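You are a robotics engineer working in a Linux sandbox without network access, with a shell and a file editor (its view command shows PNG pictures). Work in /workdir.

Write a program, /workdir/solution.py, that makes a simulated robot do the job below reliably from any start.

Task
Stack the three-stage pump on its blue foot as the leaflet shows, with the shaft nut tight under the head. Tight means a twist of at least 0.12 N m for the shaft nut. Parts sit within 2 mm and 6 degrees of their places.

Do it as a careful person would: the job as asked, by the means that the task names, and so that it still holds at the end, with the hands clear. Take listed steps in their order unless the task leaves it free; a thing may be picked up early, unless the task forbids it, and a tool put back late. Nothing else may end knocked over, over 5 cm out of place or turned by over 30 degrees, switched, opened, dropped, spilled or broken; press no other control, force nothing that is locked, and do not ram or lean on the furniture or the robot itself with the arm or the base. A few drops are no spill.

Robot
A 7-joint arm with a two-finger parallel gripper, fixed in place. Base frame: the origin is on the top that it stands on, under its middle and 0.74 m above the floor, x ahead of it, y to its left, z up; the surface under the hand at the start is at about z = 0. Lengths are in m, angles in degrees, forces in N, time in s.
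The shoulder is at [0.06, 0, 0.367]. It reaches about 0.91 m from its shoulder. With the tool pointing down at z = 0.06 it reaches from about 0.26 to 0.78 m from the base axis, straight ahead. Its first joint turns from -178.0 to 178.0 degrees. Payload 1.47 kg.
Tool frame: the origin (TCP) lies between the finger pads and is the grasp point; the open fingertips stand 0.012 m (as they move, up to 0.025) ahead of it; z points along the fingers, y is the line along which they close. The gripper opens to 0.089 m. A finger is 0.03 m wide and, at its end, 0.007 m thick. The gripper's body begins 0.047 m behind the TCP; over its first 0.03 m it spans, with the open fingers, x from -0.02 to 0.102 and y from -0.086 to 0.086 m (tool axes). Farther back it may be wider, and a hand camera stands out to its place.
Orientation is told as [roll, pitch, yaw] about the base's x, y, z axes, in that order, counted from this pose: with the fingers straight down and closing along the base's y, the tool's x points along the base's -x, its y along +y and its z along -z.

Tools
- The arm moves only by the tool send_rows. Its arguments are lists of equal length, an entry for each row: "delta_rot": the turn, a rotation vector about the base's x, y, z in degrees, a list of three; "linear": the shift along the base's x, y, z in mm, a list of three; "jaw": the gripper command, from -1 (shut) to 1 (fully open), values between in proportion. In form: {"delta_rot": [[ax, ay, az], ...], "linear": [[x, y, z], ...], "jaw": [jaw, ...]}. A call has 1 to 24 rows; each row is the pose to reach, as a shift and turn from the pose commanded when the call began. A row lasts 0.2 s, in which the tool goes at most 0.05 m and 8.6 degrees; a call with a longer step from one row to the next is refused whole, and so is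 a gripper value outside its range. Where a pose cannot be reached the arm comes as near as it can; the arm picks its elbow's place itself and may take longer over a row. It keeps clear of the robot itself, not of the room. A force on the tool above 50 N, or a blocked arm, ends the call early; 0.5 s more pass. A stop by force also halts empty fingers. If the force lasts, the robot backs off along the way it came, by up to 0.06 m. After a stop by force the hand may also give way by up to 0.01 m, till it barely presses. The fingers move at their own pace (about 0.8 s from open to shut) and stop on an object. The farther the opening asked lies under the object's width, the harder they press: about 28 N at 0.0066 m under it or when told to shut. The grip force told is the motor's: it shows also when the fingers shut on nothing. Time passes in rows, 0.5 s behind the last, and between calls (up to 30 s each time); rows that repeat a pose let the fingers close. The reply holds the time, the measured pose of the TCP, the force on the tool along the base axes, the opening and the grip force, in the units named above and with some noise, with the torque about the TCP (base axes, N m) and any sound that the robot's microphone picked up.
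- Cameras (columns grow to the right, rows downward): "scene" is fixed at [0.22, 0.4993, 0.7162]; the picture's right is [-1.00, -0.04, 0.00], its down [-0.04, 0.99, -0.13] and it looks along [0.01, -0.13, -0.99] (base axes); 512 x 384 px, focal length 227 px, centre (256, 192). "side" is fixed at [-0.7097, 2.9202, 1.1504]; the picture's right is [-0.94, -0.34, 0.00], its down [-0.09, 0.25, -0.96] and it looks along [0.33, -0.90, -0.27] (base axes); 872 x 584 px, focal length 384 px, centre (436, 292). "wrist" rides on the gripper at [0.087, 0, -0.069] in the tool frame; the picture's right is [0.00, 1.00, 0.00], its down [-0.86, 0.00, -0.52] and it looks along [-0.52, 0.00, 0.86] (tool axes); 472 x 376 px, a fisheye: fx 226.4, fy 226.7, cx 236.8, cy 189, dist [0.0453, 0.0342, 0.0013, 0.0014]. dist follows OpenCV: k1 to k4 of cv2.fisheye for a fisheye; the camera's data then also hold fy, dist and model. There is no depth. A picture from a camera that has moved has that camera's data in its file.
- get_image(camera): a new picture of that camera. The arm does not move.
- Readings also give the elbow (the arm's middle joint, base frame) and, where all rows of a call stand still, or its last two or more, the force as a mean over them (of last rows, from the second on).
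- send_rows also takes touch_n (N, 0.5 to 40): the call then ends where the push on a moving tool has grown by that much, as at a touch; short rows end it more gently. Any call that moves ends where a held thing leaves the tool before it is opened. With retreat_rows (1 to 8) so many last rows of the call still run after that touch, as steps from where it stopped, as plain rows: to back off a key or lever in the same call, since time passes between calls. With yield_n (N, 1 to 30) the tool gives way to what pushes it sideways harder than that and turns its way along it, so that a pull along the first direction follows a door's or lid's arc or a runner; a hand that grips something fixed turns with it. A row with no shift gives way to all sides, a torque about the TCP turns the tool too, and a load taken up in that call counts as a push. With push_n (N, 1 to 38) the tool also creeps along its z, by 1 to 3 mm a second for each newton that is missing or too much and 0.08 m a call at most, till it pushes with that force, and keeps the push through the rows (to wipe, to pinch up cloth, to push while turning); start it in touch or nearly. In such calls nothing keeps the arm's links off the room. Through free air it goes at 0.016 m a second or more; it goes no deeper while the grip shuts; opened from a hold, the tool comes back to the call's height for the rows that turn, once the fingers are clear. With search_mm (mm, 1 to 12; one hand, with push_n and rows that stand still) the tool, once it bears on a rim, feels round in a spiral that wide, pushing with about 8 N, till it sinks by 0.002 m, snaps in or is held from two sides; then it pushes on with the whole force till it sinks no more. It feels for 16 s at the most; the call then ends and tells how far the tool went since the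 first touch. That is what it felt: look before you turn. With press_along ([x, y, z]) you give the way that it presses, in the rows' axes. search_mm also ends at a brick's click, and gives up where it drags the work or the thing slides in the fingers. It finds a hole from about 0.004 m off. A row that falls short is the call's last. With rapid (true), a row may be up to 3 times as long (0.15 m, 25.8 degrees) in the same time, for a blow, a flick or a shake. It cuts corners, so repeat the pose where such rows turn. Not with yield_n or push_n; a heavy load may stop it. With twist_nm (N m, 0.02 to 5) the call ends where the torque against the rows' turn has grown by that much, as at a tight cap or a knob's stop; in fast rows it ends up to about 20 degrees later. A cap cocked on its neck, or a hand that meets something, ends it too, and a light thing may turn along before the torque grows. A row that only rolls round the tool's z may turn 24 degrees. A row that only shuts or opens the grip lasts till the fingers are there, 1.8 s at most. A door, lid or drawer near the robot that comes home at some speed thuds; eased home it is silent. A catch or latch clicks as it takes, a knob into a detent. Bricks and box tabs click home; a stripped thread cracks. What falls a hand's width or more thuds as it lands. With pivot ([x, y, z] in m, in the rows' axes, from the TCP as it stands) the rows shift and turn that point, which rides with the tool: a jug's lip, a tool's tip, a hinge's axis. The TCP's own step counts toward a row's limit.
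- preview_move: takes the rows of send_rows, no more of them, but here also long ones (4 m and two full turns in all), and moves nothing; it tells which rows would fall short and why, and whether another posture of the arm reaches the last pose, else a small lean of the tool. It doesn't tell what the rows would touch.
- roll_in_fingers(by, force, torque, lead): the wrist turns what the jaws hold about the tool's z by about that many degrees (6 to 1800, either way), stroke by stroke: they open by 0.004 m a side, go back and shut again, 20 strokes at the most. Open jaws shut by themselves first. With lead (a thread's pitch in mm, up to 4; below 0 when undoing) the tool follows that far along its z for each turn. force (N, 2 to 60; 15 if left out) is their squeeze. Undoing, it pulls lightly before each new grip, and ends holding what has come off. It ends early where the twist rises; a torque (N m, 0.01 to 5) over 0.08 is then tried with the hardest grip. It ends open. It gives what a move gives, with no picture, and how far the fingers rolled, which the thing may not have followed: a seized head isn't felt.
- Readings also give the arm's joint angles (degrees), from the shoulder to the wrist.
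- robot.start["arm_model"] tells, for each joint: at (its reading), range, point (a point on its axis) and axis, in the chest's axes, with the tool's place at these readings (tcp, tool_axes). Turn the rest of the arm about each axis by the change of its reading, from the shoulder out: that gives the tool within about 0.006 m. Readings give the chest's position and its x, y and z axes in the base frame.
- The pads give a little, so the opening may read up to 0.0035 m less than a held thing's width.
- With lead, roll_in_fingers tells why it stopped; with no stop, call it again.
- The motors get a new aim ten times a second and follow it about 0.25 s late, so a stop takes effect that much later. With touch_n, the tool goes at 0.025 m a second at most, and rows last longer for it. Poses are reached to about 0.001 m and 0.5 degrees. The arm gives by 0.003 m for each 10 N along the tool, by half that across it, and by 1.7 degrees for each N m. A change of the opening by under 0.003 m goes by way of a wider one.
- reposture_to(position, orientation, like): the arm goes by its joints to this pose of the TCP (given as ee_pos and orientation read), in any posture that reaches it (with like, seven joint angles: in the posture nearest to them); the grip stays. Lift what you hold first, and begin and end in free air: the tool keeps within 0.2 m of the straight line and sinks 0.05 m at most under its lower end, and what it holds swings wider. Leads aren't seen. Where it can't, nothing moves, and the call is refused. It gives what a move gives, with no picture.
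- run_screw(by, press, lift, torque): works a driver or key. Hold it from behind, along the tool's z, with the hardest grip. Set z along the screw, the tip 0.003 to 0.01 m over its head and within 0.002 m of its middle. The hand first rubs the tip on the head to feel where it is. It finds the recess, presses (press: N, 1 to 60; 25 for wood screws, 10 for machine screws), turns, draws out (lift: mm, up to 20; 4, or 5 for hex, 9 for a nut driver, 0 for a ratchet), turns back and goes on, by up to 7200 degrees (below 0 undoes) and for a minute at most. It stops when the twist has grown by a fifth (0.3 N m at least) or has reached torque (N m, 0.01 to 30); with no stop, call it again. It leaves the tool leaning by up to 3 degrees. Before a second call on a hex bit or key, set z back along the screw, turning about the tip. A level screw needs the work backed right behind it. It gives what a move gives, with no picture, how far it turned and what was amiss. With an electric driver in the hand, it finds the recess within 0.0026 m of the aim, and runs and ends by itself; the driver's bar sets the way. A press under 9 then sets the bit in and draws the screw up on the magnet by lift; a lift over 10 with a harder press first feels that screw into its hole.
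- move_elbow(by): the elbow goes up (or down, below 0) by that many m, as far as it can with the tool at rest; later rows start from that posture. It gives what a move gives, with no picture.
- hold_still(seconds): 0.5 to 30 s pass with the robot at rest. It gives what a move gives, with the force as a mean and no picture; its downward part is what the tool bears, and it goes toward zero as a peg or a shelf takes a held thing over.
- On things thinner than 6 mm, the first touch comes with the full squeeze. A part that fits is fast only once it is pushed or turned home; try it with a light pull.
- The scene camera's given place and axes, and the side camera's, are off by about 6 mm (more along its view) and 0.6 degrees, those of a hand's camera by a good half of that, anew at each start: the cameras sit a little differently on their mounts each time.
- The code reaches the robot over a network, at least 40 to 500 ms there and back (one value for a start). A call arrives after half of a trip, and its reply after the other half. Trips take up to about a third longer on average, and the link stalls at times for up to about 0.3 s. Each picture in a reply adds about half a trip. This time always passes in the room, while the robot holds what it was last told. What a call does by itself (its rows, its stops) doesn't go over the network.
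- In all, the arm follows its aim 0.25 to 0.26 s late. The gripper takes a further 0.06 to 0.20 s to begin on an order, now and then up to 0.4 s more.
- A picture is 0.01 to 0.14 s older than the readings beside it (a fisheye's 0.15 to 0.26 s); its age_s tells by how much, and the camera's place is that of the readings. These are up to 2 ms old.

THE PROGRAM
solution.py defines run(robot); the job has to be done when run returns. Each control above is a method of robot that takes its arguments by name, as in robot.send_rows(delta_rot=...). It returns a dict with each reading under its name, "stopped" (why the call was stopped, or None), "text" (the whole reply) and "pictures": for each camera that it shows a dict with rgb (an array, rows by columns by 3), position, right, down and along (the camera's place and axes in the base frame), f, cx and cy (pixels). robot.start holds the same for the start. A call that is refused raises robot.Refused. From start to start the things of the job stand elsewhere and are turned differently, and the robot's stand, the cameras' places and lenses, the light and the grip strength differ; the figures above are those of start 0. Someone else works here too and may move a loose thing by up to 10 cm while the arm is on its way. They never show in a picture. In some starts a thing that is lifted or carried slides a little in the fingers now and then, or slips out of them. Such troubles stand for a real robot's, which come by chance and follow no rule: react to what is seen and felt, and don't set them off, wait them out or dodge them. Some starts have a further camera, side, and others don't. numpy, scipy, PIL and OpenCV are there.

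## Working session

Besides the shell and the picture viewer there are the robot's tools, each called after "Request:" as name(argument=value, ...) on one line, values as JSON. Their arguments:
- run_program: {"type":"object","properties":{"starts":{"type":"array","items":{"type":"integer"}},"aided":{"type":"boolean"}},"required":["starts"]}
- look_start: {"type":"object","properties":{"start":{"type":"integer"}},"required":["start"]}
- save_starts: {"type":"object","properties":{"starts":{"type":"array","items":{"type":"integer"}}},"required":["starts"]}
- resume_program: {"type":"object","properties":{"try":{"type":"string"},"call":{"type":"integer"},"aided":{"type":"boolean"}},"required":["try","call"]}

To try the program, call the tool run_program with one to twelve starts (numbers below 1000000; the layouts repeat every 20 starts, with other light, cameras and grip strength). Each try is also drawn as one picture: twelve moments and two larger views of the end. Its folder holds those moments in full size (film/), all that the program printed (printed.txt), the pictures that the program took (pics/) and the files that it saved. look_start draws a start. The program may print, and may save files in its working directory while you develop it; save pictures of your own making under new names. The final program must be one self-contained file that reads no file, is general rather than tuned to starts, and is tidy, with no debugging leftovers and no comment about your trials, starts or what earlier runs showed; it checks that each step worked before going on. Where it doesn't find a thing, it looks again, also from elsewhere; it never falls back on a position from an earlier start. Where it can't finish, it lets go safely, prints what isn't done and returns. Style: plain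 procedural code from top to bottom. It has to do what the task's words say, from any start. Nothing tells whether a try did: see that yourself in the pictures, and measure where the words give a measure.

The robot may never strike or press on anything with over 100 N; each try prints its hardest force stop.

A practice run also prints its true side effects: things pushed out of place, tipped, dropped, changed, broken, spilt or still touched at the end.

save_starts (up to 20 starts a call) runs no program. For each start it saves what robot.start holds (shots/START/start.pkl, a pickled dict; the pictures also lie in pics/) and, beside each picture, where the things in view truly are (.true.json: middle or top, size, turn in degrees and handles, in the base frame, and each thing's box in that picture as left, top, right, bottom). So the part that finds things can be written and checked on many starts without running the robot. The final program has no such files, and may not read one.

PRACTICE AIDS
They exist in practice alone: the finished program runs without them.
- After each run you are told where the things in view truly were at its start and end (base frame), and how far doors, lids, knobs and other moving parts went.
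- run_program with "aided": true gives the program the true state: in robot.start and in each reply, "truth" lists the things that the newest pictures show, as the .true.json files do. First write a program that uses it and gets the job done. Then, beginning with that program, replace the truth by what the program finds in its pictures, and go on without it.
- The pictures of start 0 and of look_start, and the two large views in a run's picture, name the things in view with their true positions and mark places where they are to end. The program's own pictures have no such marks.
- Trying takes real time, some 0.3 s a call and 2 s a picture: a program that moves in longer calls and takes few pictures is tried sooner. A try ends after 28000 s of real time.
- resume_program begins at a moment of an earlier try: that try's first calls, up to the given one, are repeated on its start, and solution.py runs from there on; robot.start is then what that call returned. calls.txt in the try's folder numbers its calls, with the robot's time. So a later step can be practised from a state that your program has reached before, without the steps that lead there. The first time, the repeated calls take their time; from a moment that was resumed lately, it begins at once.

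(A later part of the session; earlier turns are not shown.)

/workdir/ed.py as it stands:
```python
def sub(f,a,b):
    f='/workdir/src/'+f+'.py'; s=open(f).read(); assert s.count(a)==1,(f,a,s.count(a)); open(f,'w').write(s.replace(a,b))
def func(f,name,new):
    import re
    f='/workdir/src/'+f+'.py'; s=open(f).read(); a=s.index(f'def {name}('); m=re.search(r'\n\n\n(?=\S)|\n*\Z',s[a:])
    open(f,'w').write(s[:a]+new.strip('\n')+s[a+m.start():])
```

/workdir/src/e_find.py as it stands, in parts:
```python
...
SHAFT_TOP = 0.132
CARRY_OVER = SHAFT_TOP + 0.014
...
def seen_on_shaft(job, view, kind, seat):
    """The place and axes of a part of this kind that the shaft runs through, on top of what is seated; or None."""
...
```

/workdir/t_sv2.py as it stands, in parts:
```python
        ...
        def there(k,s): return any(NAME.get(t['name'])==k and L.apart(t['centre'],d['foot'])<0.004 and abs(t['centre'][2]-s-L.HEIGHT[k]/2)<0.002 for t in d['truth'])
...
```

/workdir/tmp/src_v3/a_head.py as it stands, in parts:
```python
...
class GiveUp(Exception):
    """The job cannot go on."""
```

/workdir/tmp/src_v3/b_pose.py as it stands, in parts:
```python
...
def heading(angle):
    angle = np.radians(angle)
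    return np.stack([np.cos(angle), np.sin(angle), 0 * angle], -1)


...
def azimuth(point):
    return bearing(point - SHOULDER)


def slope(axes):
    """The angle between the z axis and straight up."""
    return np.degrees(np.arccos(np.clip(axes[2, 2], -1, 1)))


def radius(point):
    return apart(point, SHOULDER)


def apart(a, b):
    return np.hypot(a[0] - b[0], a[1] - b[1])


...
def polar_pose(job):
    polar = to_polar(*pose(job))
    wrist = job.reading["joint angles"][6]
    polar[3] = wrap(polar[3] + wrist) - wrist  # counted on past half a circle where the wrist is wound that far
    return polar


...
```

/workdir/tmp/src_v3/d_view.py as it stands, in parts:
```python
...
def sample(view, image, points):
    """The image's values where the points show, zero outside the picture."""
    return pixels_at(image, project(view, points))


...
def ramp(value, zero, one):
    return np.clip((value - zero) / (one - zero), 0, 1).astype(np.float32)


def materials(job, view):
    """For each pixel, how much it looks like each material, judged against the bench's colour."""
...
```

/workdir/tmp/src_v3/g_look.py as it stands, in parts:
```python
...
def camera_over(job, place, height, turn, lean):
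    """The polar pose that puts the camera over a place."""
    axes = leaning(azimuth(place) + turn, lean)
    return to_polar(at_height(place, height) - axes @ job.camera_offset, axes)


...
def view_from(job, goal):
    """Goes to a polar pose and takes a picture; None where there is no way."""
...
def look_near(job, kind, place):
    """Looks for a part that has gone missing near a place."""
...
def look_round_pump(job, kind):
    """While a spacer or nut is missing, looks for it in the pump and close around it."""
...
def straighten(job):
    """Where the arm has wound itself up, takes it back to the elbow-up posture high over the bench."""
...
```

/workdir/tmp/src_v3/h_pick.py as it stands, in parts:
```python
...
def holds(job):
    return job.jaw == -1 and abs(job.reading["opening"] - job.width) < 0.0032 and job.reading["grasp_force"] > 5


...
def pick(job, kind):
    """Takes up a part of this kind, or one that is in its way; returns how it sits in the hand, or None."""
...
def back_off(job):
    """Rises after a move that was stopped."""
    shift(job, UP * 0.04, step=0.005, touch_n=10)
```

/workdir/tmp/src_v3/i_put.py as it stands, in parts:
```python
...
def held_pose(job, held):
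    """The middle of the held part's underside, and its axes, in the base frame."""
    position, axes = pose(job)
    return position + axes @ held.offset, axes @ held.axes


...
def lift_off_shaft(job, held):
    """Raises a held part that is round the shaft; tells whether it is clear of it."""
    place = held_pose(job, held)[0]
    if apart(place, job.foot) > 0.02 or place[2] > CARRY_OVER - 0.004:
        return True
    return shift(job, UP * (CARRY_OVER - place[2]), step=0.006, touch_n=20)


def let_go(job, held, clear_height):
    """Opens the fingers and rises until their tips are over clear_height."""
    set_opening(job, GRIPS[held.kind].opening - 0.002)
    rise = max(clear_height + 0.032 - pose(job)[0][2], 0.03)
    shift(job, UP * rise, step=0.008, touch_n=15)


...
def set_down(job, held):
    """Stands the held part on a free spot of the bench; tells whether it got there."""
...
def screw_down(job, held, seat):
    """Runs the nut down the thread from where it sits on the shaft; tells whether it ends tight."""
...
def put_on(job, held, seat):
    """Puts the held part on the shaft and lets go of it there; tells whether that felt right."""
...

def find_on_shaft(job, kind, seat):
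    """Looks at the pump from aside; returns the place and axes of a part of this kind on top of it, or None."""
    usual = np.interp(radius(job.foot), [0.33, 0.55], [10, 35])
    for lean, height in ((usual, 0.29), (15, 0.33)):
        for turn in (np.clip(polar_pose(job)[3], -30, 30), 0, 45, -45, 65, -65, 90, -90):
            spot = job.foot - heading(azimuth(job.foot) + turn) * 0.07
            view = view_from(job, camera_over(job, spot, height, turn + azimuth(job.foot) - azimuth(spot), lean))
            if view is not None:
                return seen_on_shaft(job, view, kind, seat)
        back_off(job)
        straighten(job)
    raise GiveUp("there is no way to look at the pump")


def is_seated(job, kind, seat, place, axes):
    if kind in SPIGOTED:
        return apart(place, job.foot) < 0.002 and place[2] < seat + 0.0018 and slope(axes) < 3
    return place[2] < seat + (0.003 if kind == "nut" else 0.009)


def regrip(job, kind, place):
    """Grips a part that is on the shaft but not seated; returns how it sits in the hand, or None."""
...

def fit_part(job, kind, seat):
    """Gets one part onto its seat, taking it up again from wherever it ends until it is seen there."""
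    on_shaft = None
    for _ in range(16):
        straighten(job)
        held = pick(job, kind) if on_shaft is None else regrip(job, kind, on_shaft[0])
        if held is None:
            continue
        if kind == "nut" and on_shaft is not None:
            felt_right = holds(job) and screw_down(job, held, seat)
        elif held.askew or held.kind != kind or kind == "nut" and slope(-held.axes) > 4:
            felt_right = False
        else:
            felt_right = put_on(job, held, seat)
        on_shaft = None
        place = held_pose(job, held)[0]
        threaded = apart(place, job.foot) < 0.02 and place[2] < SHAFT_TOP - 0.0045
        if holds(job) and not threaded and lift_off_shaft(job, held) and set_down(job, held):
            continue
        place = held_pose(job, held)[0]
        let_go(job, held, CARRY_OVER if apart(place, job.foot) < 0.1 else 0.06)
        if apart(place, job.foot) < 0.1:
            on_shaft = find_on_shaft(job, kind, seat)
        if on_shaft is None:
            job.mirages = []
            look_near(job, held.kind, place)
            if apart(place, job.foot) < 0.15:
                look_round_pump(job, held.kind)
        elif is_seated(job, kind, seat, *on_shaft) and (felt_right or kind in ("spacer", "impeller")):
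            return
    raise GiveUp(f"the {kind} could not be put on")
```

```bash
cd /workdir; cat src/a_head.py src/g_look.py src/z_run.py; grep -n "def seen_on_shaft" -A48 src/e_find.py
```

```text
"""Stacks the three-stage pump on its foot: (spacer, chamber, impeller) x 3, shaft nut, head.

Parts are gripped with the hand leaning, so that the shaft passes beside the hand and the hand
camera looks down the part's bore. Lengths are in m and angles in degrees throughout.
"""
from itertools import product
from types import SimpleNamespace

import cv2
import numpy as np
from scipy.ndimage import maximum_filter
from scipy.optimize import least_squares, minimize
from scipy.spatial.transform import Rotation

UP = np.array([0.0, 0.0, 1.0])
FINGERS_DOWN = np.diag([-1.0, 1.0, -1.0])
SHOULDER = np.array([0.06, 0.0, 0.0])
FULL_OPENING = 0.0889
FOLDED = 0.2  # with the wrist nearer to the shoulder than this, the forearm comes close to the robot's body
# Arcs to look from: (radius, lean, azimuths).
SWEEPS = [(0.45, 22, np.arange(-68, 105, 28)), (0.58, 36, np.arange(-75, 110, 20)), (0.38, 4, np.arange(-80, 115, 24))]


class GiveUp(Exception):
    """The job cannot go on."""


# ---------------------------------------------------------------- looking around

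def camera_over(job, place, height, turn, lean):
    """The polar pose that puts the camera over a place."""
    axes = leaning(azimuth(place) + turn, lean)
    return to_polar(at_height(place, height) - axes @ job.camera_offset, axes)


def away_from_robot(place):
    """The place itself, or a spot farther out to look from where it is close to the robot."""
    return place + heading(azimuth(place)) * np.clip(0.38 - radius(place), 0.0, 0.12)


def view_from(job, goal):
    """Goes to a polar pose and takes a picture; None where there is no way."""
    if cramp(goal) > 0 or path_gap(job, goal[None], job.reading["opening"]) < 0.012:
        return None
    path = find_route(job, goal, job.reading["opening"])
    if path is None or not follow(job, path):
        return None
    return take_view(job)


def sweep(job, reach, lean, azimuths):
    """Pictures from an arc high over the bench, beginning at its nearer end."""
    views = []
    for az in sorted(azimuths, reverse=bool(polar_pose(job)[0] > np.mean(azimuths))):
        start, goal = polar_pose(job), np.array([az, reach, 0.345, 0.0, lean, 0.0])
        if start[2] < 0.28:
            path = find_route(job, goal, job.reading["opening"])
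        else:
            path = through([start, np.r_[start[:2], max(start[2], 0.345), start[3:]], np.r_[start[0], goal[1:]], goal])
        if path is not None and follow(job, path):
            views.append(take_view(job))
    return views


def survey(job):
    """Finds the foot, the leaflet and the parts from above everything on the bench."""
    views, feet = [], []
    for reach, lean, azimuths in SWEEPS:
        views += sweep(job, reach, lean, azimuths)
        job.bench = bench_colour(views)
        feet = [foot for view in views for foot in things_in_view(job, view, ["foot"]) if radius(foot.place) < 0.72]
        if feet:
            break
    if not feet:
        raise GiveUp("the blue foot was not found")
    job.foot = min(feet, key=lambda foot: foot.doubt).place
    leaflet = None
    for turns, lean in (((-75, 75, 0), 25), ((-130, -40, 40, 130), 10)):
        for turn in turns:
            goal = camera_over(job, job.foot, 0.43, turn, lean)
            path = through([polar_pose(job), goal])
            if previewed(job, path) and follow(job, path):
                views.append(take_view(job))
        leaflet = find_leaflet(job, views)
        if leaflet is not None:
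            break
    if leaflet is None:
        raise GiveUp("the leaflet's stand was not found, so there is no safe way down to the bench")
    job.leaflet, job.overview = leaflet, views
    note_things(job, views)


def measure_foot(job):
    """Measures the foot, and with it the camera's mount, on the plate's screws from several sides."""
    views = []
    for turn, lean, height in ((0, 36, 0.29), (70, 30, 0.28), (35, 5, 0.27), (-35, 5, 0.27), (-70, 30, 0.28),
                               (-110, 15, 0.29), (110, 15, 0.29), (0, 15, 0.31), (45, 30, 0.32), (-45, 30, 0.32)):
        view = view_from(job, camera_over(job, job.foot, height, turn, lean))
        if view is None:
            continue
        views.append(view)
        if len(views) >= 4:
            job.foot, job.foot_turn = place_plate(views[0], job.foot)
            if fit_foot(job, views):
                for view in views + job.overview:
                    mount_camera(view, job.mount)
                    view.free = free_pixels(view, 0.001)
                job.port = port_direction(job, views)
                job.things, job.overview = [], job.overview + views
                note_things(job, job.overview)
                return
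            views.append(views.pop(0))
    raise GiveUp("the foot could not be measured")


def all_found(job, kind):
    return sum(thing.kind == kind and thing.support > 0.5 for thing in job.things) >= job.left[kind]


def look_near(job, kind, place):
    """Looks for a part that has gone missing near a place."""
    views = []
    for turn, lean, height in ((0, 40, 0.3), (0, 20, 0.4), (40, 30, 0.33), (-40, 30, 0.33), (0, 0, 0.36)):
        view = view_from(job, camera_over(job, away_from_robot(place), height, turn, lean))
        if view is None:
            continue
        views.append(view)
        note_things(job, [view])
        if all_found(job, kind) or len(views) == 3:
            return


def look_round_pump(job, kind):
    """While a spacer or nut is missing, looks for it in the pump and close around it."""
    for side in (90, -90, 0, 180):
        if kind not in SMALL or all_found(job, kind):
            return
        spot = job.foot + heading(azimuth(job.foot) + side) * 0.06
        goals = (camera_over(job, spot, 0.28, turn, lean) for turn, lean in ((0, 15), (0, 0), (60, 10), (-60, 10)))
        view = next(filter(None, (view_from(job, goal) for goal in goals)), None)
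        if view is not None:
            note_things(job, [view])
            thing = stray_in_view(job, view, kind)
            if thing is not None and inspect(view, thing, within=0.008):
                note_things(job, [view], keep=thing)


def straighten(job):
    """Where the arm has wound itself up, takes it back to the elbow-up posture high over the bench."""
    joints = job.reading["joint angles"]
    if abs(joints[2]) < 35 and abs(joints[4]) < 90:
        return
    for az in (np.clip(polar_pose(job)[0], -40, 60), 10.0):
        path = find_route(job, np.array([az, 0.45, 0.42, 0.0, 20.0, 0.0]), job.reading["opening"])
        if path is None or not follow(job, path):
            continue
        position, axes = from_polar([az, 0.45, 0.42, 0.0, 0.0, 0.0])
        try:
            job.reading = job.robot.reposture_to(position=position.tolist(), orientation=orientation_of(axes).tolist(),
                                                 like=[float(az), -5, 0, 110, 0, 75, 0])
            return
        except job.robot.Refused:
            continue


def look_again(job, kind):
    """Searches the bench anew, from other places each time, until a part of this kind shows."""
    job.mirages = []
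    for _ in SWEEPS:
        job.searches += 1
        note_things(job, sweep(job, *SWEEPS[job.searches % len(SWEEPS)]))
        if any(thing.kind == kind for thing in job.things):
            break
    look_round_pump(job, kind)


# ---------------------------------------------------------------- the job

# The leaflet's steps: each part with the height of its underside when seated.
STEPS = [(kind, seat + 0.032 * stage) for stage in range(3)
         for kind, seat in (("spacer", 0.023), ("chamber", 0.028), ("impeller", 0.039))]
STEPS += [("nut", 0.119), ("head", 0.124)]


def new_job(robot):
    start, model = robot.start, robot.start["arm_model"]
    chest = np.array(start["chest position"])
    position, axes = np.array(start["ee_pos"]), tool_axes(start["orientation"])
    arm = SimpleNamespace(angles=np.radians(model["at"]), limits=np.radians(model["range"]).T,
                          points=np.array(model["point"]) + chest, axes=np.array(model["axis"]), tool=(position, axes))
    return SimpleNamespace(
        robot=robot, reading=start, jaw=1.0, width=0.0, arm=arm, mount=np.zeros(6), bench=None,
        camera_offset=axes.T @ (np.array(start["pictures"]["wrist"]["position"]) - position),
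        foot=SHOULDER, foot_turn=0.0, port=0.0, stack_top=0.033, leaflet=faces([(UP, UP * 0.27)]),
        overview=[], things=[], mirages=[], failures=[], target=None, searches=0, looked_closer=0,
        left={kind: sum(step[0] == kind for step in STEPS) for kind in HEIGHT})


def leave_safely(job):
    """Lowers what the hand holds until it bears on something, lets go of it and rises."""
    if job.jaw == -1 and job.reading["opening"] > 0.002:
        for _ in range(12):
            if not shift(job, -UP * 0.04, step=0.004, touch_n=5):
                break
        set_opening(job, job.reading["opening"] + 0.012)
    back_off(job)


def run(robot):
    job, done = new_job(robot), 0
    try:
        straighten(job)
        survey(job)
        measure_foot(job)
        for kind, seat in STEPS:
            fit_part(job, kind, seat)
            job.left[kind] -= 1
            job.stack_top = max(job.stack_top, seat + HEIGHT[kind])
            done += 1
    except (GiveUp, robot.Refused) as trouble:
        leave_safely(job)
        print(f"Stopped: {trouble}. Not put on: {', '.join(kind for kind, _ in STEPS[done:])}.")
339:def seen_on_shaft(job, view, kind, seat):
340-    """The place and axes of a part of this kind that the shaft runs through, on top of what is seated; or None."""
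341-    if kind == "spacer":
342-        return spacer_on_shaft(job, view, seat)
343-    lowest = SHAFT_TOP if kind == "nut" else seat + HEIGHT[kind] + 0.004
344-    shaft = np.array([[*job.foot[:2], z, 0.0068] for z in np.arange(lowest, SHAFT_TOP - 0.002, 0.002)])
345-    view = SimpleNamespace(**{**vars(view), "free": without_balls(view, view.free, shaft)})
346-    within, highest = (0.007, seat + 0.012) if kind in SPIGOTED else (0.001, SHAFT_TOP)
347-    place, axes, match = fit_pose(view, kind, at_height(job.foot, seat), np.eye(3), within,
348-                                  np.arange(0.0, highest - seat, 0.0015))
349-    z, ((material, inner, outer, _), *_) = LOOKS[kind]
350-    band = place + UP * z + heading(np.arange(0, 360, 10)) * (0.25 * inner + 0.75 * outer)
351-    free = sample(view, view.free, band)
352-    share = (sample(view, materials(job, view)[material], band) * free).sum() / max(free.sum(), 6)
353-    job.dbg = (match, share, place, slope(axes))
354-    return (place, axes) if match > (0.45 if kind == "chamber" else 0.3) and share > 0.5 else None
```

```bash
cd /workdir; cat src/h_pick.py; cat t_imp.py; cat ed.py; cat build.sh
```

```text
# ---------------------------------------------------------------- picking a part up

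# The fingers' lowest corner over the part's underside, their opening before the grip, and the width gripped.
GRIPS = {
    "spacer": SimpleNamespace(low=0.003, opening=0.033, width=0.0207),
    "chamber": SimpleNamespace(low=0.018, opening=0.024, width=0.0055),
    "impeller": SimpleNamespace(low=0.0085, opening=0.036, width=0.0215),
    "nut": SimpleNamespace(low=0.003, opening=0.034, width=0.017),
    "head": SimpleNamespace(low=0.015, opening=0.056, width=0.0388),
}
GIVES = [0.0, 0.002, 0.004, 0.007, 0.012]


def grip_pose(kind, place, direction, lean, side):
    """The tool's pose for gripping a part that stands at place; a chamber is taken by its wall on one side."""
    grip, axes, tilt = GRIPS[kind], leaning(direction, lean), np.radians(lean)
    height = grip.low + tip_ahead(grip.width) * np.cos(tilt) + 0.015 * abs(np.sin(tilt))
    along = (grip.low + 0.02 - height) / np.cos(tilt)
    return place + UP * (grip.low + 0.02) + axes[:, 2] * along + axes[:, 1] * side * CHAMBER_WALL, axes


def as_held(thing, position, axes):
    """A part's place and axes in the tool frame; its x axis points at a flat of its hexagon.

    A lying part that is gripped across its bore is given the axes with which the hand, leaning the other way,
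    tips it onto its end. One that is gripped in any other way is only moved.
    """
    held = SimpleNamespace(kind=thing.kind, offset=axes.T @ (thing.place - position), askew=thing.lying is not None,
                           axes=axes.T @ rotation(UP * (thing.flats or 0.0)))
    if held.askew and abs(wrap(thing.lying + 90 - bearing(axes[:, 1]), 180)) < 7:
        held.axes = leaning(0.0, -20 if orientation_of(axes)[1] > 20 else 52).T
        held.offset += axes.T @ UP * LYING_MIDDLE[thing.kind] - held.axes[:, 2] * 0.012
    return held


def is_in_pump(job, thing):
    return apart(thing.place, job.foot) < CHAMBER_WALL


def grips_of(job, thing):
    """The ways to take one part, as (cost, how often it has failed, direction, lean, side)."""
    kind, az, now = thing.kind, azimuth(thing.place), polar_pose(job)[3]
    leans = {0: 0, 40: 130, 20: 150, -20: 170} if kind == "nut" else {40: 0, 48: 60, 20: 150, 0: 170, -20: 190}
    turns = np.arange(-165, 166, 15.0)
    if is_in_pump(job, thing):  # the fingers only fit in if they close along the wall
        leans, turns = {12: 0, -12: 0, 20: 50, -20: 50}, wrap(bearing(job.foot - thing.place) + np.r_[0, 180] - az)
    elif thing.lying is not None:
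        leans, turns = {45: 0, -20: 50, 0: 100, 20: 400}, wrap(thing.lying + 15 * np.arange(24) - az)
    elif kind == "nut" and thing.flats is not None:
        turns = wrap(thing.flats + 90 + 60 * np.arange(6) - az)
    for lean, turn, side in product(leans, turns, (-1, 1) if kind == "chamber" else (0,)):
        failed = job.failures.count((kind, round(turn / 15), lean, side))
        cost = leans[lean] + 0.7 * abs(turn) + 0.2 * abs(turn - now)
        if thing.lying is not None and abs(wrap(thing.lying - az - turn, 180)) > 1:
            cost += 350 + 3 * abs(wrap(thing.lying - az - turn, 90))
        lifted = grip_pose(kind, thing.place + UP * 0.05, az + turn, lean, side)
        yield cost + 3000 * max(FOLDED - wrist_reach(*lifted), 0.0), failed, az + turn, lean, side


def grip_choices(job, kind):
    """All ways to get at a part of this kind, as (thing, direction, lean, side, give), the handiest first.

    A part that has fallen into the pump comes first. Late come the grips that move a neighbour out of the way, and
    those with give, which leave the fingers less room than they should have, so that they have to go by feel.
    """
    things = sorted((thing for thing in job.things if thing.kind == kind), key=lambda thing: -thing.support)
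    choices = []
    for rank, thing in enumerate(things):
        base = (250 * apart(thing.place, job.foot) + 1000 * (rank >= job.left[kind]) - 300 * (thing is job.target)
                - 9000 * is_in_pump(job, thing))
        measured = thing.doubt <= MEASURED
        for (cost, failed, *grip), give in product(grips_of(job, thing), GIVES if measured else [0.0]):
            choices.append((base + cost + 5e5 * give + failed * (1000 if give else 40), thing, *grip, give))
        for other in job.things:
            gap = apart(thing.place, other.place) - RADIUS[kind] - RADIUS[other.kind]
            if measured and other.kind != kind and gap < 0.035 and not is_in_pump(job, thing):
                choices += [(base + cost + 1200 + failed * 40, other, *grip, 0.0)
                            for cost, failed, *grip in grips_of(job, other)]
    return [choice[1:] for choice in sorted(choices, key=lambda choice: choice[0])]


def ways_out(grip):
    """Corners that take a gripped part off the bench: straight up, or first out from under the robot's stand."""
    up, lifted, out = np.eye(6)[2] * 0.05, np.eye(6)[2] * 0.01, np.eye(6)[1] * 0.05
    return [[grip + up], [grip + lifted, grip + lifted + out, grip + up + out],
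            [grip + up * 0.4, grip + up - out], [grip + lifted, grip + lifted - out, grip + up - out]]


def grip_moves(job, thing, direction, lean, side, give):
    """The hover pose, the grip pose and the way out for one choice, if the hand has room for them."""
    position, axes = grip_pose(thing.kind, thing.place, direction, lean, side)
    if is_in_pump(job, thing):  # off the part's middle, the farther from the wall the higher that is
        room = 0.028 - (job.stack_top - pump_floor(job)) / 2
        position = position + heading(bearing(job.foot - thing.place)) * max(apart(thing.place, job.foot) - room, 0)
    grip, shape = to_polar(position, axes), GRIPS[thing.kind]
    if not 0.12 < wrist_reach(position, axes) < 0.65:
        return
    rise = max(0.046, 0.013 + HEIGHT[thing.kind] + 0.02) - shape.low
    for back in (UP * rise, -axes[:, 2] * rise / -axes[2, 2]):
        hover = to_polar(position + back, axes)
        if (path_gap(job, np.array([hover, grip]), shape.opening, but=thing, give=give) < 0.004
                or give and path_gap(job, hover[None], shape.opening, but=thing) < 0.004):
            continue
        held = as_held(thing, position, axes)
        at_rest = path_gap(job, grip[None], shape.width, held, but=thing)  # the part may touch a neighbour
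        for way in ways_out(grip):
            if path_gap(job, np.array([grip, *way]), shape.width, held, but=thing) > min(at_rest - 0.002, 0.0):
                yield hover, grip, way
                break


def plan_grip(job, kind):
    for choice in grip_choices(job, kind):
        for hover, grip, way in grip_moves(job, *choice):
            spare = grip + np.eye(6)[1] * 0.004 * np.sign(grip[1] - 0.45)
            path = find_route(job, hover, GRIPS[choice[0].kind].opening, then=[spare, grip, *way])
            if path is not None:
                return choice, path
    return None, None


def inspect(view, thing, within=0.016):
    """Measures a part from close by, also whether it lies on its side; tells whether it is there."""
    sight = thing.place - view.position
    place, match = best_place(view, ring_edges(RINGS[thing.kind]), thing.place, within)
    view.dbg = (match,)  # job.dbg
    lying, steep = None, np.hypot(*sight[:2]) < -0.45 * sight[2]
    if thing.kind == "nut" or thing.kind == "spacer" and (steep or match < 0.3 or thing.lying is not None):
        fits = [(*best_place(view, lying_edges(thing.kind, direction, sight), thing.place, 0.012), direction)
                for direction in np.arange(0.0, 180.0, 6.0)]
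        best = max(fits, key=lambda fit: fit[1])
        view.dbg = (match, best[1])  # job.dbg
        if best[1] > max(match, 0.33):
            place, match, lying = best
    if match < 0.25:
        return False
    thing.place, thing.doubt, thing.lying = place, MEASURED, lying
    if thing.kind in HEXAGON and lying is None:
        thing.flats, _ = find_flats(view, *HEXAGON[thing.kind], place)
    return True


def look_closer(job, thing):
    """Measures a part from above."""
    for turn, lean in ((0, 10), (0, 0), (0, 40), (60, 10), (-60, 10)):
        view = view_from(job, camera_over(job, away_from_robot(thing.place), 0.25, turn, lean))
        if view is not None:
            note_things(job, [view], keep=thing if inspect(view, thing, within=0.03) else None)
            return


def holds(job):
    return job.jaw == -1 and abs(job.reading["opening"] - job.width) < 0.0032 and job.reading["grasp_force"] > 5


def shut_on(job, thing):
    """Shuts the fingers; tells whether they hold something as wide as the part."""
    set_opening(job, 0.0)
    job.width = GRIPS[thing.kind].width if thing.lying is None else np.clip(job.reading["opening"], 0.015, 0.026)
    return holds(job)


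def pick(job, kind):
    """Takes up a part of this kind, or one that is in its way; returns how it sits in the hand, or None."""
    choice, path = plan_grip(job, kind)
    if choice is None:
        unsure = [thing for thing in job.things if thing.kind == kind and thing.doubt > MEASURED]
        if unsure and job.looked_closer < job.left[kind]:
            job.looked_closer += 1
            look_closer(job, unsure[0])
        else:
            job.looked_closer = 0
            look_again(job, kind)
        return None
    thing, direction, lean, side, give = choice
    kind = thing.kind
    job.target, job.jaw = thing, jaw_for(GRIPS[kind].opening)
    if not follow(job, path):
        back_off(job)
        return None
    view, expected, lay = take_view(job), thing.place, thing.lying
    if not inspect(view, thing):
        forget(job, thing)
        job.mirages.append((kind, expected))
        note_things(job, [view])
        if not all_found(job, kind):
            look_near(job, kind, expected)
        return None
    note_things(job, [view], keep=thing)
    if (thing.lying is None) != (lay is None) or apart(thing.place, expected) > 0.012:
        return None
    if (lay is not None or kind == "nut") and not is_in_pump(job, thing):
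        off = wrap(thing.flats + 90 - direction, 60) if lay is None else wrap(thing.lying - lay, 180)
        if abs(off) > (5 if lay is None else 13):
            return None
        direction += off
    moves = next(grip_moves(job, thing, direction, lean, side, give), None)
    if moves is None:
        return None
    hover, grip, way = moves
    settle(job, *from_polar(hover), rounds=2)
    position, axes = from_polar(grip)
    reached = shift(job, position + UP * 0.001 - pose(job)[0], step=0.005, touch_n=6)
    if reached:
        settle(job, position, axes, rounds=2)
    if abs(pose(job)[0][2] - position[2]) < 0.003:
        if shut_on(job, thing):
            held = as_held(thing, *pose(job))
            held.offset[1] = -side * CHAMBER_WALL
            forget(job, thing)
            follow(job, through([polar_pose(job), *way], step=0.015))
            return held
        if job.reading["opening"] < 0.002:
            forget(job, thing)
        set_opening(job, GRIPS[kind].opening)
    job.failures.append((kind, round(wrap(direction - azimuth(thing.place)) / 15), lean, side))
    follow(job, through([polar_pose(job), hover]))
    return None


def back_off(job):
    """Rises after a move that was stopped."""
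    shift(job, UP * 0.04, step=0.005, touch_n=10)


from lib import *
import sys
def setup(run,foot):
    j=fakejob(); j.foot=np.array([*foot,0.]); ns=picnums(run)[1:]
    vs=[view_of(j,pic(run,k)) for k in ns[:22]]; j.bench=L.bench_colour(vs[:7])
    ms=[v for v in vs if 0.25<v.position[2]<0.33 and L.apart(v.position,j.foot)<0.02][:4]
    j.foot,j.foot_turn=L.place_plate(ms[0],j.foot); ok=L.fit_foot(j,ms); print(run,len(ms),ok,j.foot,np.round(j.mount,4),j.bench)
    return j,ns
if __name__=='__main__':
  tiles=[]
  for run,foot in (('065_start801',(0.27,-0.365)),('065_start810',(0.4,0.0675))):
    j,ns=setup(run,foot); n=0
    for k in ns:
        p=pic(run,k); pos=np.array(p['position'])
        if abs(pos[2]-0.29)<0.012 and abs(L.apart(pos,j.foot)-0.07)<0.012:
            v=view_of(j,p,0.034); n+=1
            if n>=3:
                r=L.seen_on_shaft(j,v,'impeller',0.039); print(k,r is not None,np.round(j.dbg[:2],2),np.round((j.dbg[2]-j.foot)*1000,1),round(j.dbg[3],1))
            if 2<=n<=5:
                u,w=L.project(v,j.foot+L.UP*0.06).round().astype(int); im=cv2.copyMakeBorder(v.lens['rgb'],60,60,60,60,0)[w:w+120,u:u+120]
                tiles.append(cv2.resize(im,None,fx=3,fy=3,interpolation=cv2.INTER_CUBIC))
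            if n==7: break
  cv2.imwrite('tmp/m.png',np.vstack([np.hstack(tiles[:4]),np.hstack(tiles[4:8])])[:,:,::-1])
def sub(f,a,b):
    f='/workdir/src/'+f+'.py'; s=open(f).read(); assert s.count(a)==1,(f,a,s.count(a)); open(f,'w').write(s.replace(a,b))
def func(f,name,new):
    import re
    f='/workdir/src/'+f+'.py'; s=open(f).read(); a=s.index(f'def {name}('); m=re.search(r'\n\n\n(?=\S)|\n*\Z',s[a:])
    open(f,'w').write(s[:a]+new.strip('\n')+s[a+m.start():])
#!/bin/sh
# build.sh final | dev
cd /workdir
if [ "$1" = final ]; then cat src/*.py | grep -v 'job\.dbg' > solution.py; python3 -m py_compile solution.py; wc -l solution.py
else echo "exec(open('/workdir/dev.py').read())" > solution.py; fi
```

```bash
cd /workdir; sed -n 1,75p src/e_find.py; grep -n "def fit_pose" -A32 src/e_find.py;  grep -n "def spacer_on_shaft" -A22 src/e_find.py; cat dev.py dev_drop.py dev_extra.py
```

```text
# ---------------------------------------------------------------- finding things on the bench

# Seen from above: the height of the thing's middle, then (material, inner radius, outer radius, share expected).
LOOKS = {
    "foot": (0.025, [("blue", 0.012, 0.04, 0.9), ("grey", 0.056, 0.064, 0.7), ("bench", 0.095, 0.11, 0.6)]),
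    "head": (0.014, [("blue", 0.018, 0.041, 0.9), ("bench", 0.052, 0.062, 0.7)]),
    "chamber": (0.019, [("grey", 0.024, 0.043, 0.8), ("bench", 0.058, 0.068, 0.7)]),
    "impeller": (0.007, [("brass", 0.012, 0.033, 0.9), ("bench", 0.04, 0.05, 0.7)]),
    "spacer": (0.008, [("black", 0.004, 0.011, 0.62), ("bench", 0.018, 0.025, 0.7)]),
    "nut": (0.01, [("steel", 0.003, 0.009, 0.5), ("bench", 0.016, 0.023, 0.75)]),
}
RADIUS = dict(foot=0.066, head=0.0455, chamber=0.0455, impeller=0.036, spacer=0.0105, nut=0.01)
HEIGHT = dict(head=0.038, chamber=0.038, impeller=0.016, spacer=0.016, nut=0.015)
LYING_MIDDLE = dict(spacer=0.0104, nut=0.0085)
SMALL = ("spacer", "nut")
SPIGOTED = ("chamber", "head")
CHAMBER_WALL = 0.0428
SHAFT_TOP = 0.132
CARRY_OVER = SHAFT_TOP + 0.014
THREAD_PITCH = 1.5
TIGHT = 0.12
MEASURED = 0.001  # how far off a place may be that was measured from close by
NUT_SPREAD = 0.00014  # how far the tight nut forces the fingers apart for each degree that they turn


def loose_part(kind, place, support=9.0, doubt=0.004):
    """A part with the middle of its footprint, how much evidence there is for it and how far off it may be."""
    return SimpleNamespace(kind=kind, place=place, flats=None, lying=None, support=support, doubt=doubt)


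def open_pixels(job, view, stack=True):
    """The pixels hidden neither by the hand nor by the shaft nor, with stack, by the rest of the pump."""
    balls = [[*job.foot[:2], z, 0.009] for z in np.arange(0.03, SHAFT_TOP, 0.005)]
    balls += [[*job.foot[:2], z, 0.045] for z in np.arange(0.02, job.stack_top, 0.01) if stack]
    return without_balls(view, view.free, np.array(balls))


def things_in_view(job, view, kinds):
    """What one picture shows standing on the bench."""
    height = view.position[2]
    pitch = height / 190
    grid = flat_grid(at_height(view.position, 0.012), 1.3 * height, pitch)
    uv = project(view, grid)
    free = pixels_at(open_pixels(job, view), uv)
    found = []
    for kind in kinds:
        z, bands = LOOKS[kind]
        score = fit = 1.0
        for material, inner, outer, expected in bands:
            kernel = band_kernel(inner, outer, pitch)
            share = cv2.filter2D(pixels_at(materials(job, view)[material], uv) * free, -1, kernel)
            share /= np.maximum(cv2.filter2D(free, -1, kernel), 0.6)
            score, fit = score * np.minimum(share / expected, 1.0), fit * share
        peaks = (fit == maximum_filter(fit, int(2 * RADIUS[kind] / pitch))) & (score > 0.88)
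        for index in map(tuple, np.argwhere(peaks)):
            sight = grid[index] - view.position
            place = at_height(view.position + sight * (z - height) / sight[2], 0.0)
            if radius(place) < 0.95:
                found.append(loose_part(kind, place, support=score[index] ** 8 * share[index] ** 4,
                                        doubt=0.015 * np.linalg.norm(sight) / fit[index]))
    return found


def stray_in_view(job, view, kind):
    """A small part that has fallen into the pump's open top, onto its plate or against it; or None."""
    grid = flat_grid(job.foot, 0.11, 0.002)
    out, off_plate = np.linalg.norm(grid - job.foot, axis=-1), polytope_gap(plate_space(job), grid)
    possible = (out > 0.016) & (abs(out - 0.046) > 0.012)
    if kind == "nut":  # the plate's screws look like it
        possible &= (out < 0.046) | (off_plate > 0.008)
    for thing in job.things:
        if thing.kind not in SMALL:
            possible &= np.linalg.norm(grid - thing.place, axis=-1) > RADIUS[thing.kind] + 0.005
    grid[..., 2] = np.select([out < 0.046, off_plate < 0], [pump_floor(job), 0.01])
    uv, material = project(view, grid + UP * 0.009), LOOKS[kind][1][0][0]
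303:def fit_pose(view, kind, place, axes, within, rises):
304-    """The place and axes near the given ones, trying each rise, where a part's edges fit best, and how well."""
305-    edges = ring_edges(RINGS[kind])
306-
307-    def strain(places):
308-        off = abs(places - place)
309-        return 0.1 * (off[..., :2] ** 2).sum(-1) / within ** 2 + 8 * off[..., 2].clip(0, 0.005)
310-
311-    places = np.vstack([flat_grid(place + UP * rise, within, 0.0007).reshape(-1, 3) for rise in rises])
312-    match = np.concatenate([edge_match(view, edges, some, axes) for some in np.array_split(places, len(rises))])
313-    near = places[(match - strain(places)).argmax()]
314-
315-    def moved(x):
316-        return near + x[:3] / 1000, rotation([x[3], x[4], 0.0]) @ axes
317-
318-    def misfit(x):
319-        return -edge_match(view, edges, *moved(x))[0] + strain(moved(x)[0]) + 0.002 * (x[2:] ** 2).sum()
320-
321-    fit = minimize(misfit, np.zeros(5), method="Nelder-Mead",
322-                   options=dict(initial_simplex=np.vstack([np.zeros(5), np.diag([0.4, 0.4, 1, 2, 2])]), xatol=0.03))
323-    return *moved(fit.x), edge_match(view, edges, *moved(fit.x))[0]
324-
325-
326-def spacer_on_shaft(job, view, seat):
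327-    """The place and axes of a dark ring round the shaft, at the seat or above it; or None."""
328-    front, light = heading(bearing(view.position - job.foot) + np.arange(-100, 101, 10)), view.colour[..., 2].copy()
329-    for height in np.arange(seat, SHAFT_TOP, 0.008):
330-        place = at_height(job.foot, height)
331-        beside = sample(view, light, place + front * 0.016)
332-        wall = sample(view, light, place + front * 0.0104 + UP * 0.012)
333-        job.dbg = (np.median(beside - wall), 0, place, 0)
334-        if np.median(beside - wall) > 0.3:
335-            return place, np.eye(3)
326:def spacer_on_shaft(job, view, seat):
327-    """The place and axes of a dark ring round the shaft, at the seat or above it; or None."""
328-    front, light = heading(bearing(view.position - job.foot) + np.arange(-100, 101, 10)), view.colour[..., 2].copy()
329-    for height in np.arange(seat, SHAFT_TOP, 0.008):
330-        place = at_height(job.foot, height)
331-        beside = sample(view, light, place + front * 0.016)
332-        wall = sample(view, light, place + front * 0.0104 + UP * 0.012)
333-        job.dbg = (np.median(beside - wall), 0, place, 0)
334-        if np.median(beside - wall) > 0.3:
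335-            return place, np.eye(3)
336-    return None
337-
338-
339-def seen_on_shaft(job, view, kind, seat):
340-    """The place and axes of a part of this kind that the shaft runs through, on top of what is seated; or None."""
341-    if kind == "spacer":
342-        return spacer_on_shaft(job, view, seat)
343-    lowest = SHAFT_TOP if kind == "nut" else seat + HEIGHT[kind] + 0.004
344-    shaft = np.array([[*job.foot[:2], z, 0.0068] for z in np.arange(lowest, SHAFT_TOP - 0.002, 0.002)])
345-    view = SimpleNamespace(**{**vars(view), "free": without_balls(view, view.free, shaft)})
346-    within, highest = (0.007, seat + 0.012) if kind in SPIGOTED else (0.001, SHAFT_TOP)
347-    place, axes, match = fit_pose(view, kind, at_height(job.foot, seat), np.eye(3), within,
348-                                  np.arange(0.0, highest - seat, 0.0015))
# wraps the program's functions with logging; used only while developing
import glob,pickle,time,sys,numpy as np
src=''.join(open(f).read() for f in sorted(glob.glob('/workdir/src/*.py')))
open('all.py','w').write(src)
G={'__name__':'sol'}; exec(compile(src,'all.py','exec'),G)
LOG=open('log.txt','w')
def log(*a): print(' '.join(map(str,a)).replace('np.float64','').replace('the force on the tool changed by as much as was asked; the commanded pose now lies on the r','TOUCH').replace('stop stopped in ',''),file=LOG,flush=True)
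def mm(v): return np.round(np.asarray(v,float)*1000,1).tolist()
NAME={'shaft spacer':'spacer','stage chamber':'chamber','stage impeller':'impeller','pump head':'head','shaft nut':'nut'}
ST=dict(n=0,truth=[],prev=0,job=None,pic=0,seen=set())
class Proxy:
    def __init__(s,r): s._r=r; s.start=r.start; s.Refused=r.Refused
    def __getattr__(s,k):
        f=getattr(s._r,k)
        def g(**kw):
            ST['n']+=1; r=f(**kw)
            if 'elbow' in r and k!='get_image' and r['elbow'][2]<0.44 and abs(r['joint angles'][2])>30 and k!='hold_still': log(f"    #{ST['n']} LOWELBOW",k,r['elbow'],r['joint angles'])
            if k=='move_elbow': log(f"    #{ST['n']} elbow up",r['elbow'],r['joint angles'],r['stopped'])
            elif k=='get_image':
                ST['truth']=r.get('truth',[]); ST['pic']=ST['n']; stack_log()
            elif k=='preview_move':
                ST['prev']+=1
                if str(r.get('would fall short')).startswith('row'): log('      pv',r['would fall short'][:130])
            elif k=='send_rows':
                o=[x for x in r if x.startswith('out of') or 'sound' in x or 'heard' in x]
                if r['stopped'] or o: log(f"    #{ST['n']} stop",(r['stopped'] or '')[:110],[(x[:12],str(r[x])[:100]) for x in o],mm(r['ee_pos']),r['contact_force'],r['opening'])
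            elif k!='hold_still': log(f"    #{ST['n']}",k,kw,{x:v for x,v in r.items() if x not in('text','truth','pictures','chest position','chest axes','elbow','joint angles','orientation','time_s','contact_force','mean force','moment','grasp_force')})
            return r
        return g
def stack_log():
    j=ST['job']
    if j is None or j.overview==[]: return
    for t in ST['truth']:
        if t['name'] in NAME and np.hypot(*(np.array(t['centre'][:2])-j.foot[:2]))<0.03 and t['centre'][2]<0.148:
            e=(NAME[t['name']],tuple(t['centre']),t['tilt'])
            if e not in ST['seen']: ST['seen'].add(e); log('   STACK',e[0],mm(np.array(t['centre'])-j.foot),'tilt',t['tilt'],'yaw',t['yaw'])
def snap(j,name):
    r=j.robot; j.robot=None; ov=j.overview
    for v in ov: v.materials=None
    pickle.dump((j,ST['n']),open(f'snap_{name}.pkl','wb')); j.robot=r; log(f"SNAP {name} call {ST['n']}")
def true_near(kind,p):
    c=[t for t in ST['truth'] if NAME.get(t['name'])==kind]
    if not c: return ''
    t=min(c,key=lambda t:np.linalg.norm(np.array(t['centre'])-p)); return f"TRUE {mm(t['centre'])} yaw {t['yaw']} tilt {t['tilt']}"
def wrap(name,fmt):
    if name not in G: return
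    f=G[name]
    def g(*a,**k):
        t=time.process_time(); r=f(*a,**k)
        try: log(f"#{ST['n']} t{a[0].reading['time_s']:.0f} {name} [{time.process_time()-t:.1f}s]",fmt(r,*a,**k))
        except Exception as e: log(name,'logerr',repr(e))
        return r
    G[name]=g
things=lambda j:[(t.kind[:3],*np.round(t.place[:2],3).tolist(),round(float(t.support),1)) for t in j.things]
def heldstr(j,h):
    p,A=G['held_pose'](j,h); c=p+A[:,2]*G['HEIGHT'][h.kind]/2
    return f"off {mm(h.offset)} centre {mm(c)} tiltvec {np.round(np.degrees(A[:2,2]),1).tolist()} flats {np.degrees(np.arctan2(A[1,0],A[0,0]))%60:.1f} w {j.reading['opening']}",c
wrap('survey',lambda r,j:(mm(j.foot),np.round(j.leaflet[0],3).tolist()))
wrap('measure_foot',lambda r,j:(mm(j.foot),round(j.foot_turn,2),np.round(j.mount*[1e3,1e3,1e3,1,1,1],2).tolist(),np.round(j.dbg,2).tolist(),things(j)))
_ch=G['check_held']
def ch(j,h):
    c=heldstr(j,h)[1]; r=_ch(j,h); log('   reckoned',mm(c)); return r
G['check_held']=ch
wrap('look_again',lambda r,j,k:things(j))
wrap('plan_grip',lambda r,j,k:r[0] and (k,mm(r[0][0].place[:2]),'r',round(G['radius'](r[0][0].place),2),'turn',round(G['wrap'](r[0][1]-G['azimuth'](r[0][0].place))),r[0][2:],len(r[1])))
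wrap('look_closer',lambda r,j,t:things(j))
_in=G['inspect']
def ins(v,t,**k):
    r=_in(v,t,**k); j=ST['job']; log(f"#{ST['n']} t{j.reading['time_s']:.0f} inspect",(r,t.kind,np.round(v.dbg,2).tolist(),t.lying,mm(t.place),t.flats and round(t.flats%60,1),true_near(t.kind,t.place))); return r
G['inspect']=ins
wrap('stray_in_view',lambda r,j,v,k:(r and mm(r.place-j.foot),round(float(j.dbg),2)))
wrap('pick',lambda r,j,k:r and heldstr(j,r)[0])
wrap('check_held',lambda r,j,h:(r,np.round(j.dbg,2).tolist(),heldstr(j,h)[0],true_near(h.kind,heldstr(j,h)[1])))
wrap('plan_placing',lambda r,j,h,s:r[0] and (round(G['wrap'](r[0]-G['azimuth'](j.foot))),len(r[1])))
wrap('lower',lambda r,j,h,z,*a:(r,'for',mm(z),mm(G['held_pose'](j,h)[0]-j.foot)))
wrap('wriggle',lambda r,j,h:(mm(G['held_pose'](j,h)[0]-j.foot),j.reading['contact_force']))
wrap('settle',lambda r,j,p,A,**k:(mm(G['pose'](j)[0]-p),np.round(G['rotation_vector'](G['pose'](j)[1]@A.T),1).tolist()))
wrap('tighten',lambda r,j:(r,np.round(j.dbg,2).tolist()))
wrap('look_near',lambda r,j,k,p:[t for t in things(j) if t[0]==k[:3]]+[(t['centre'],t['tilt']) for t in ST['truth'] if NAME.get(t['name'])==k])
wrap('seen_on_shaft',lambda r,j,v,k,s:(r is not None,k,r is not None and bool(G['is_seated'](j,k,s,*r)),np.round(j.dbg[:2],2).tolist(),mm(j.dbg[2]-j.foot-[0,0,s]),round(j.dbg[3],1),[(mm(t['centre']-j.foot-[0,0,s+G['HEIGHT'][k]/2]),t['tilt'],t['yaw']) for t in ST['truth'] if NAME.get(t['name'])==k and np.linalg.norm(t['centre'][:2]-j.foot[:2])<0.07 and t['centre'][2]>s]))
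wrap('low_route',lambda r,*a:r is not None)
_pg=G['plan_grip']
def pg(j,k):
    r=_pg(j,k)
    if r[0] is None and not ST.get('pg'): ST['pg']=1; snap(j,'noplan')
    return r
G['plan_grip']=pg
for n in ('start_nut','regrip','put_on','screw_down','set_down','slide_on','back_off','fit_part'): wrap(n,lambda r,*a,**k:(bool(r),[x if isinstance(x,str) else round(x,3) for x in a[1:] if isinstance(x,(str,float))]))
_nj=G['new_job']
def nj(r): ST['job']=_nj(r); return ST['job']
G['new_job']=nj
SNAP=[]
_fp=G['fit_part']
def fp(j,kind,seat,*a,**k):
    i=G['STEPS'].index((kind,seat))
    if i in SNAP: snap(j,i)
    return _fp(j,kind,seat,*a,**k)
G['fit_part']=fp
def load_job(robot,path):
    j,n=pickle.load(open(path,'rb')); j.robot=Proxy(robot); j.reading=robot.start; j.port=getattr(j,'port',None) or getattr(j,'shaft_flats',30)-30; ST['job']=j; ST['n']=n; return j
RUN=None
exec(open('/workdir/dev_extra.py').read())
def run(robot):
    (RUN(robot) if RUN else G['run'](Proxy(robot))); print('calls',ST['n'],'previews',ST['prev'])
# development only: lets go of parts on purpose near the pump, to practise the recovery
exec(open('/workdir/dev_extra_base.py').read())
import random
DR=dict(held=None,done=set(),P=dict(spacer=0.6,nut=1.0,impeller=0.0,chamber=0.0,head=0.0),far=0.11,n=0)
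_pp=G['plan_placing']; _fo=G['follow']
def pp(j,h,s):
    r=_pp(j,h,s); DR['held']=None
    if r[1] is not None and j.jaw==-1 and (h.kind,s) not in DR['done']:
        DR['done'].add((h.kind,s))
        if random.random()<DR['P'][h.kind]: DR['held']=h
    return r
def fo(j,path):
    h=DR['held']; DR['held']=None
    if h is None or len(path)<3: return _fo(j,path)
    P,A=G['from_polar'](path); c=P+A@h.offset; d=np.hypot(*(c-j.foot)[:,:2].T)
    k=int(np.argmin(abs(d-random.uniform(0.0,DR['far'])))); a=max(k-6,0)
    if a and not _fo(j,path[:a]): return False
    p,ax=G['pose'](j); P,A=P[a:k+2],A[a:k+2]
    rw=G['rows'](j,P-p,G['rotation_vector'](A@ax.T)); rw['jaw']=[-1.0 if i<k-a else G['jaw_for'](j.width+0.016) for i in range(len(P))]
    j.reading=j.robot.send_rows(**rw); j.reading=j.robot.hold_still(seconds=1.0); G['set_opening'](j,0.0)
    tr=j.robot.get_image(camera='scene').get('truth',[])
    DR['n']+=1
    log(f"#{ST['n']} DROP",h.kind,'at',round(d[k]*1000),'top',round(j.stack_top*1000),[(round(1000*G['apart'](t['centre'],j.foot)),round(t['centre'][2]*1000),t['tilt']) for t in tr if NAME.get(t['name'])==h.kind and (G['apart'](t['centre'],j.foot)<0.13 or t['tilt']>3)])
    s=(j.robot,[v.materials for v in j.overview]); snap(j,f"drop{DR['n']}")
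    return False
G['plan_placing']=pp; G['follow']=fo
SNAP=[]
```

```bash
cd /workdir; cat > tmp/e1.py <<'EOF'
from ed import *
sub('e_find','''    free = sample(view, view.free, band)
    share = (sample(view, materials(job, view)[material], band) * free).sum() / max(free.sum(), 6)
''','''    free, looks = sample(view, view.free, band), materials(job, view)[material]
    if material == "brass":  # washed out by glare, it is still greener than the steel around it
        looks = np.maximum(looks, ramp(view.lens["rgb"][..., 1], 215, 240) * ramp(view.colour[..., 0], 0.035, 0.06))
    share = (sample(view, looks, band) * free).sum() / max(free.sum(), 6)
''')
func('i_put','find_on_shaft','''
def view_of_pump(job, aside, height, lean, turns):
    """A picture of the pump from beside its axis, with the first of the turns that there is a way to; or None."""
    for turn in (*turns, 0, 45, -45, 65, -65, 90, -90):
        spot = job.foot - heading(azimuth(job.foot) + turn) * aside
        view = view_from(job, camera_over(job, spot, height, turn + azimuth(job.foot) - azimuth(spot), lean))
        if view is not None:
            return view
    back_off(job)
    straighten(job)
    return None


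def find_on_shaft(job, kind, seat):
    """The place and axes of a part of this kind on top of the pump; None if it shows from none of three places."""
    usual, now, looked = np.interp(radius(job.foot), [0.33, 0.55], [10, 35]), np.clip(polar_pose(job)[3], -30, 30), False
    for station in ((0.07, 0.29, usual, [now]), (0.04, 0.35, 15, [now]), (0.07, 0.33, 15, [now - np.copysign(50, now)])):
        view = view_of_pump(job, *station)
        if view is not None:
            looked, seen = True, seen_on_shaft(job, view, kind, seat)
            if seen is not None:
                return seen
    if not looked:
        raise GiveUp("there is no way to look at the pump")
    return None
''')
func('i_put','fit_part','''
def fit_part(job, kind, seat):
    """Gets one part onto its seat, taking it up again from wherever it ends until it is there."""
    on_shaft = None
    for _ in range(16):
        straighten(job)
        again = on_shaft is not None
        held = regrip(job, kind, on_shaft[0]) if again else pick(job, kind)
        if held is None:
            continue
        if kind == "nut" and again:
            felt_right = holds(job) and screw_down(job, held, seat)
        elif held.askew or held.kind != kind or kind == "nut" and slope(-held.axes) > 4:
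            felt_right = False
        else:
            felt_right = put_on(job, held, seat)
        place = held_pose(job, held)[0]
        threaded = apart(place, job.foot) < 0.02 and place[2] < SHAFT_TOP - 0.0045
        stays = threaded and (kind == "nut" or not again)  # once let go, it may yet drop into place
        put_back = holds(job) and not stays and lift_off_shaft(job, held) and set_down(job, held)
        place = held_pose(job, held)[0]
        at_pump = apart(place, job.foot) < 0.1
        if not put_back:
            let_go(job, held, CARRY_OVER if at_pump else 0.06)
        on_shaft = find_on_shaft(job, kind, seat) if at_pump or again else None
        if on_shaft is not None:
            if is_seated(job, kind, seat, *on_shaft) and (felt_right or kind in ("spacer", "impeller")):
                return
        elif felt_right:  # it was felt on its seat with the shaft through it, and cannot have left that
            return
        elif not put_back:
            job.mirages = []
            look_near(job, held.kind, place)
            if apart(place, job.foot) < 0.15:
                look_round_pump(job, held.kind)
    raise GiveUp(f"the {kind} could not be put on")
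''')
EOF
PYTHONPATH=/workdir python3 tmp/e1.py; cat dev_extra_base.py; cat lib.py | head -40; cat /tmp/lint.py; python3 t_imp.py 2>&1 | tail -14
```

```text
SNAP=[]
import glob,pickle,numpy as np
G={}
def build(upto='z'):
    src=''.join(open(f).read() for f in sorted(glob.glob('/workdir/src/*.py')) if f.split('/')[-1][0]<=upto)
    exec(compile(src,'all','exec'),G); return G
import types
L=types.SimpleNamespace(**build())
def fakejob(): return L.SimpleNamespace(mount=np.zeros(6),reading=None)
def view_of(job,p,opening=0.0889):
    A=np.array([p['right'],p['down'],p['along']]); C=np.array([[0,1,0],[-0.856,0,-0.517],[-0.517,0,0.856]])
    R=L.Rotation.from_matrix(A.T@C).as_matrix(); pos=np.array(p['position'])-R@[0.0865,0,-0.0685]
    job.reading=dict(ee_pos=pos,orientation=L.orientation_of(R),opening=opening)
    return L.make_view(job,p)
NAME={'shaft spacer':'spacer','stage chamber':'chamber','stage impeller':'impeller','pump head':'head','shaft nut':'nut'}
def fakejob(): return L.SimpleNamespace(mount=np.zeros(6),reading=None,foot=None,stack_top=0.033,things=[],mirages=[],leaflet=None,left=dict(head=1,nut=1,chamber=3,impeller=3,spacer=3))
import json,cv2
def pic(run,n):
    p=json.load(open(f'/workdir/runs/{run}/pics/{n:03d}_wrist.json')); p['rgb']=cv2.imread(f'/workdir/runs/{run}/pics/{n:03d}_wrist.png')[:,:,::-1]; return p
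def picnums(run): return sorted(int(f.split('/')[-1].split('_')[0]) for f in glob.glob(f'/workdir/runs/{run}/pics/*_wrist.png'))
def near(run,call):
    # picture index for the last get_image at or before this call
    k=sum(1 for l in open(f'runs/{run}/calls.txt') if 'get_image' in l and int(l.split()[0])<=call)
    return picnums(run)[k]
import ast,re,collections
s=open('/workdir/solution.py').read(); t=ast.parse(s)
names=collections.Counter(n.id for n in ast.walk(t) if isinstance(n,ast.Name) and isinstance(n.ctx,ast.Load))
for n in t.body:
    if isinstance(n,ast.FunctionDef):
        if not names[n.name] and n.name!='run': print('unused fn',n.name)
        st={x.id for x in ast.walk(n) if isinstance(x,ast.Name) and isinstance(x.ctx,ast.Store)}|{a.arg for a in n.args.args}
        ld={x.id for x in ast.walk(n) if isinstance(x,ast.Name) and isinstance(x.ctx,ast.Load)}
        if st-ld-{'_'}: print(n.name,'unused',st-ld-{'_'})
    elif isinstance(n,ast.Assign):
        for x in n.targets:
            if isinstance(x,ast.Name) and not names[x.id]: print('unused const',x.id)
print('long',[(i+1,len(l)) for i,l in enumerate(s.split('\n')) if len(l)>120])
print(re.findall(r'dbg|truth|open\(|pickle',s))
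065_start801 4 True [ 0.27031237 -0.36453017  0.        ] [ 1.000e-03 -1.000e-04 -1.100e-03 -3.880e-02  3.636e-01 -4.560e-02] [0.12125813 0.04783013 4.974797  ]
180 True [0.54 0.99] [ 0.1 -0.1 39.3] 0.8
266 True [0.87 0.97] [-0.   0.1 56.6] 0.8
477 True [0.92 1.  ] [-0.   0.1 70.6] 2.6
065_start810 4 True [0.39999628 0.06689933 0.        ] [ 0.0012  0.0004  0.0039 -0.0454  0.0612 -0.0086] [0.08832291 0.06527897 4.9089937 ]
191 False [0.24 0.55] [-0.000e+00  1.000e-01  1.262e+02] 1.8
286 True [1.08 1.  ] [ 0.  -0.  54.7] 1.9
352 True [0.94 1.  ] [-0.1  0.1 55.4] 0.7
426 True [0.99 1.  ] [-0.  -0.  56.5] 1.4
500 True [0.98 1.  ] [ 0.  -0.  56.4] 1.5
```

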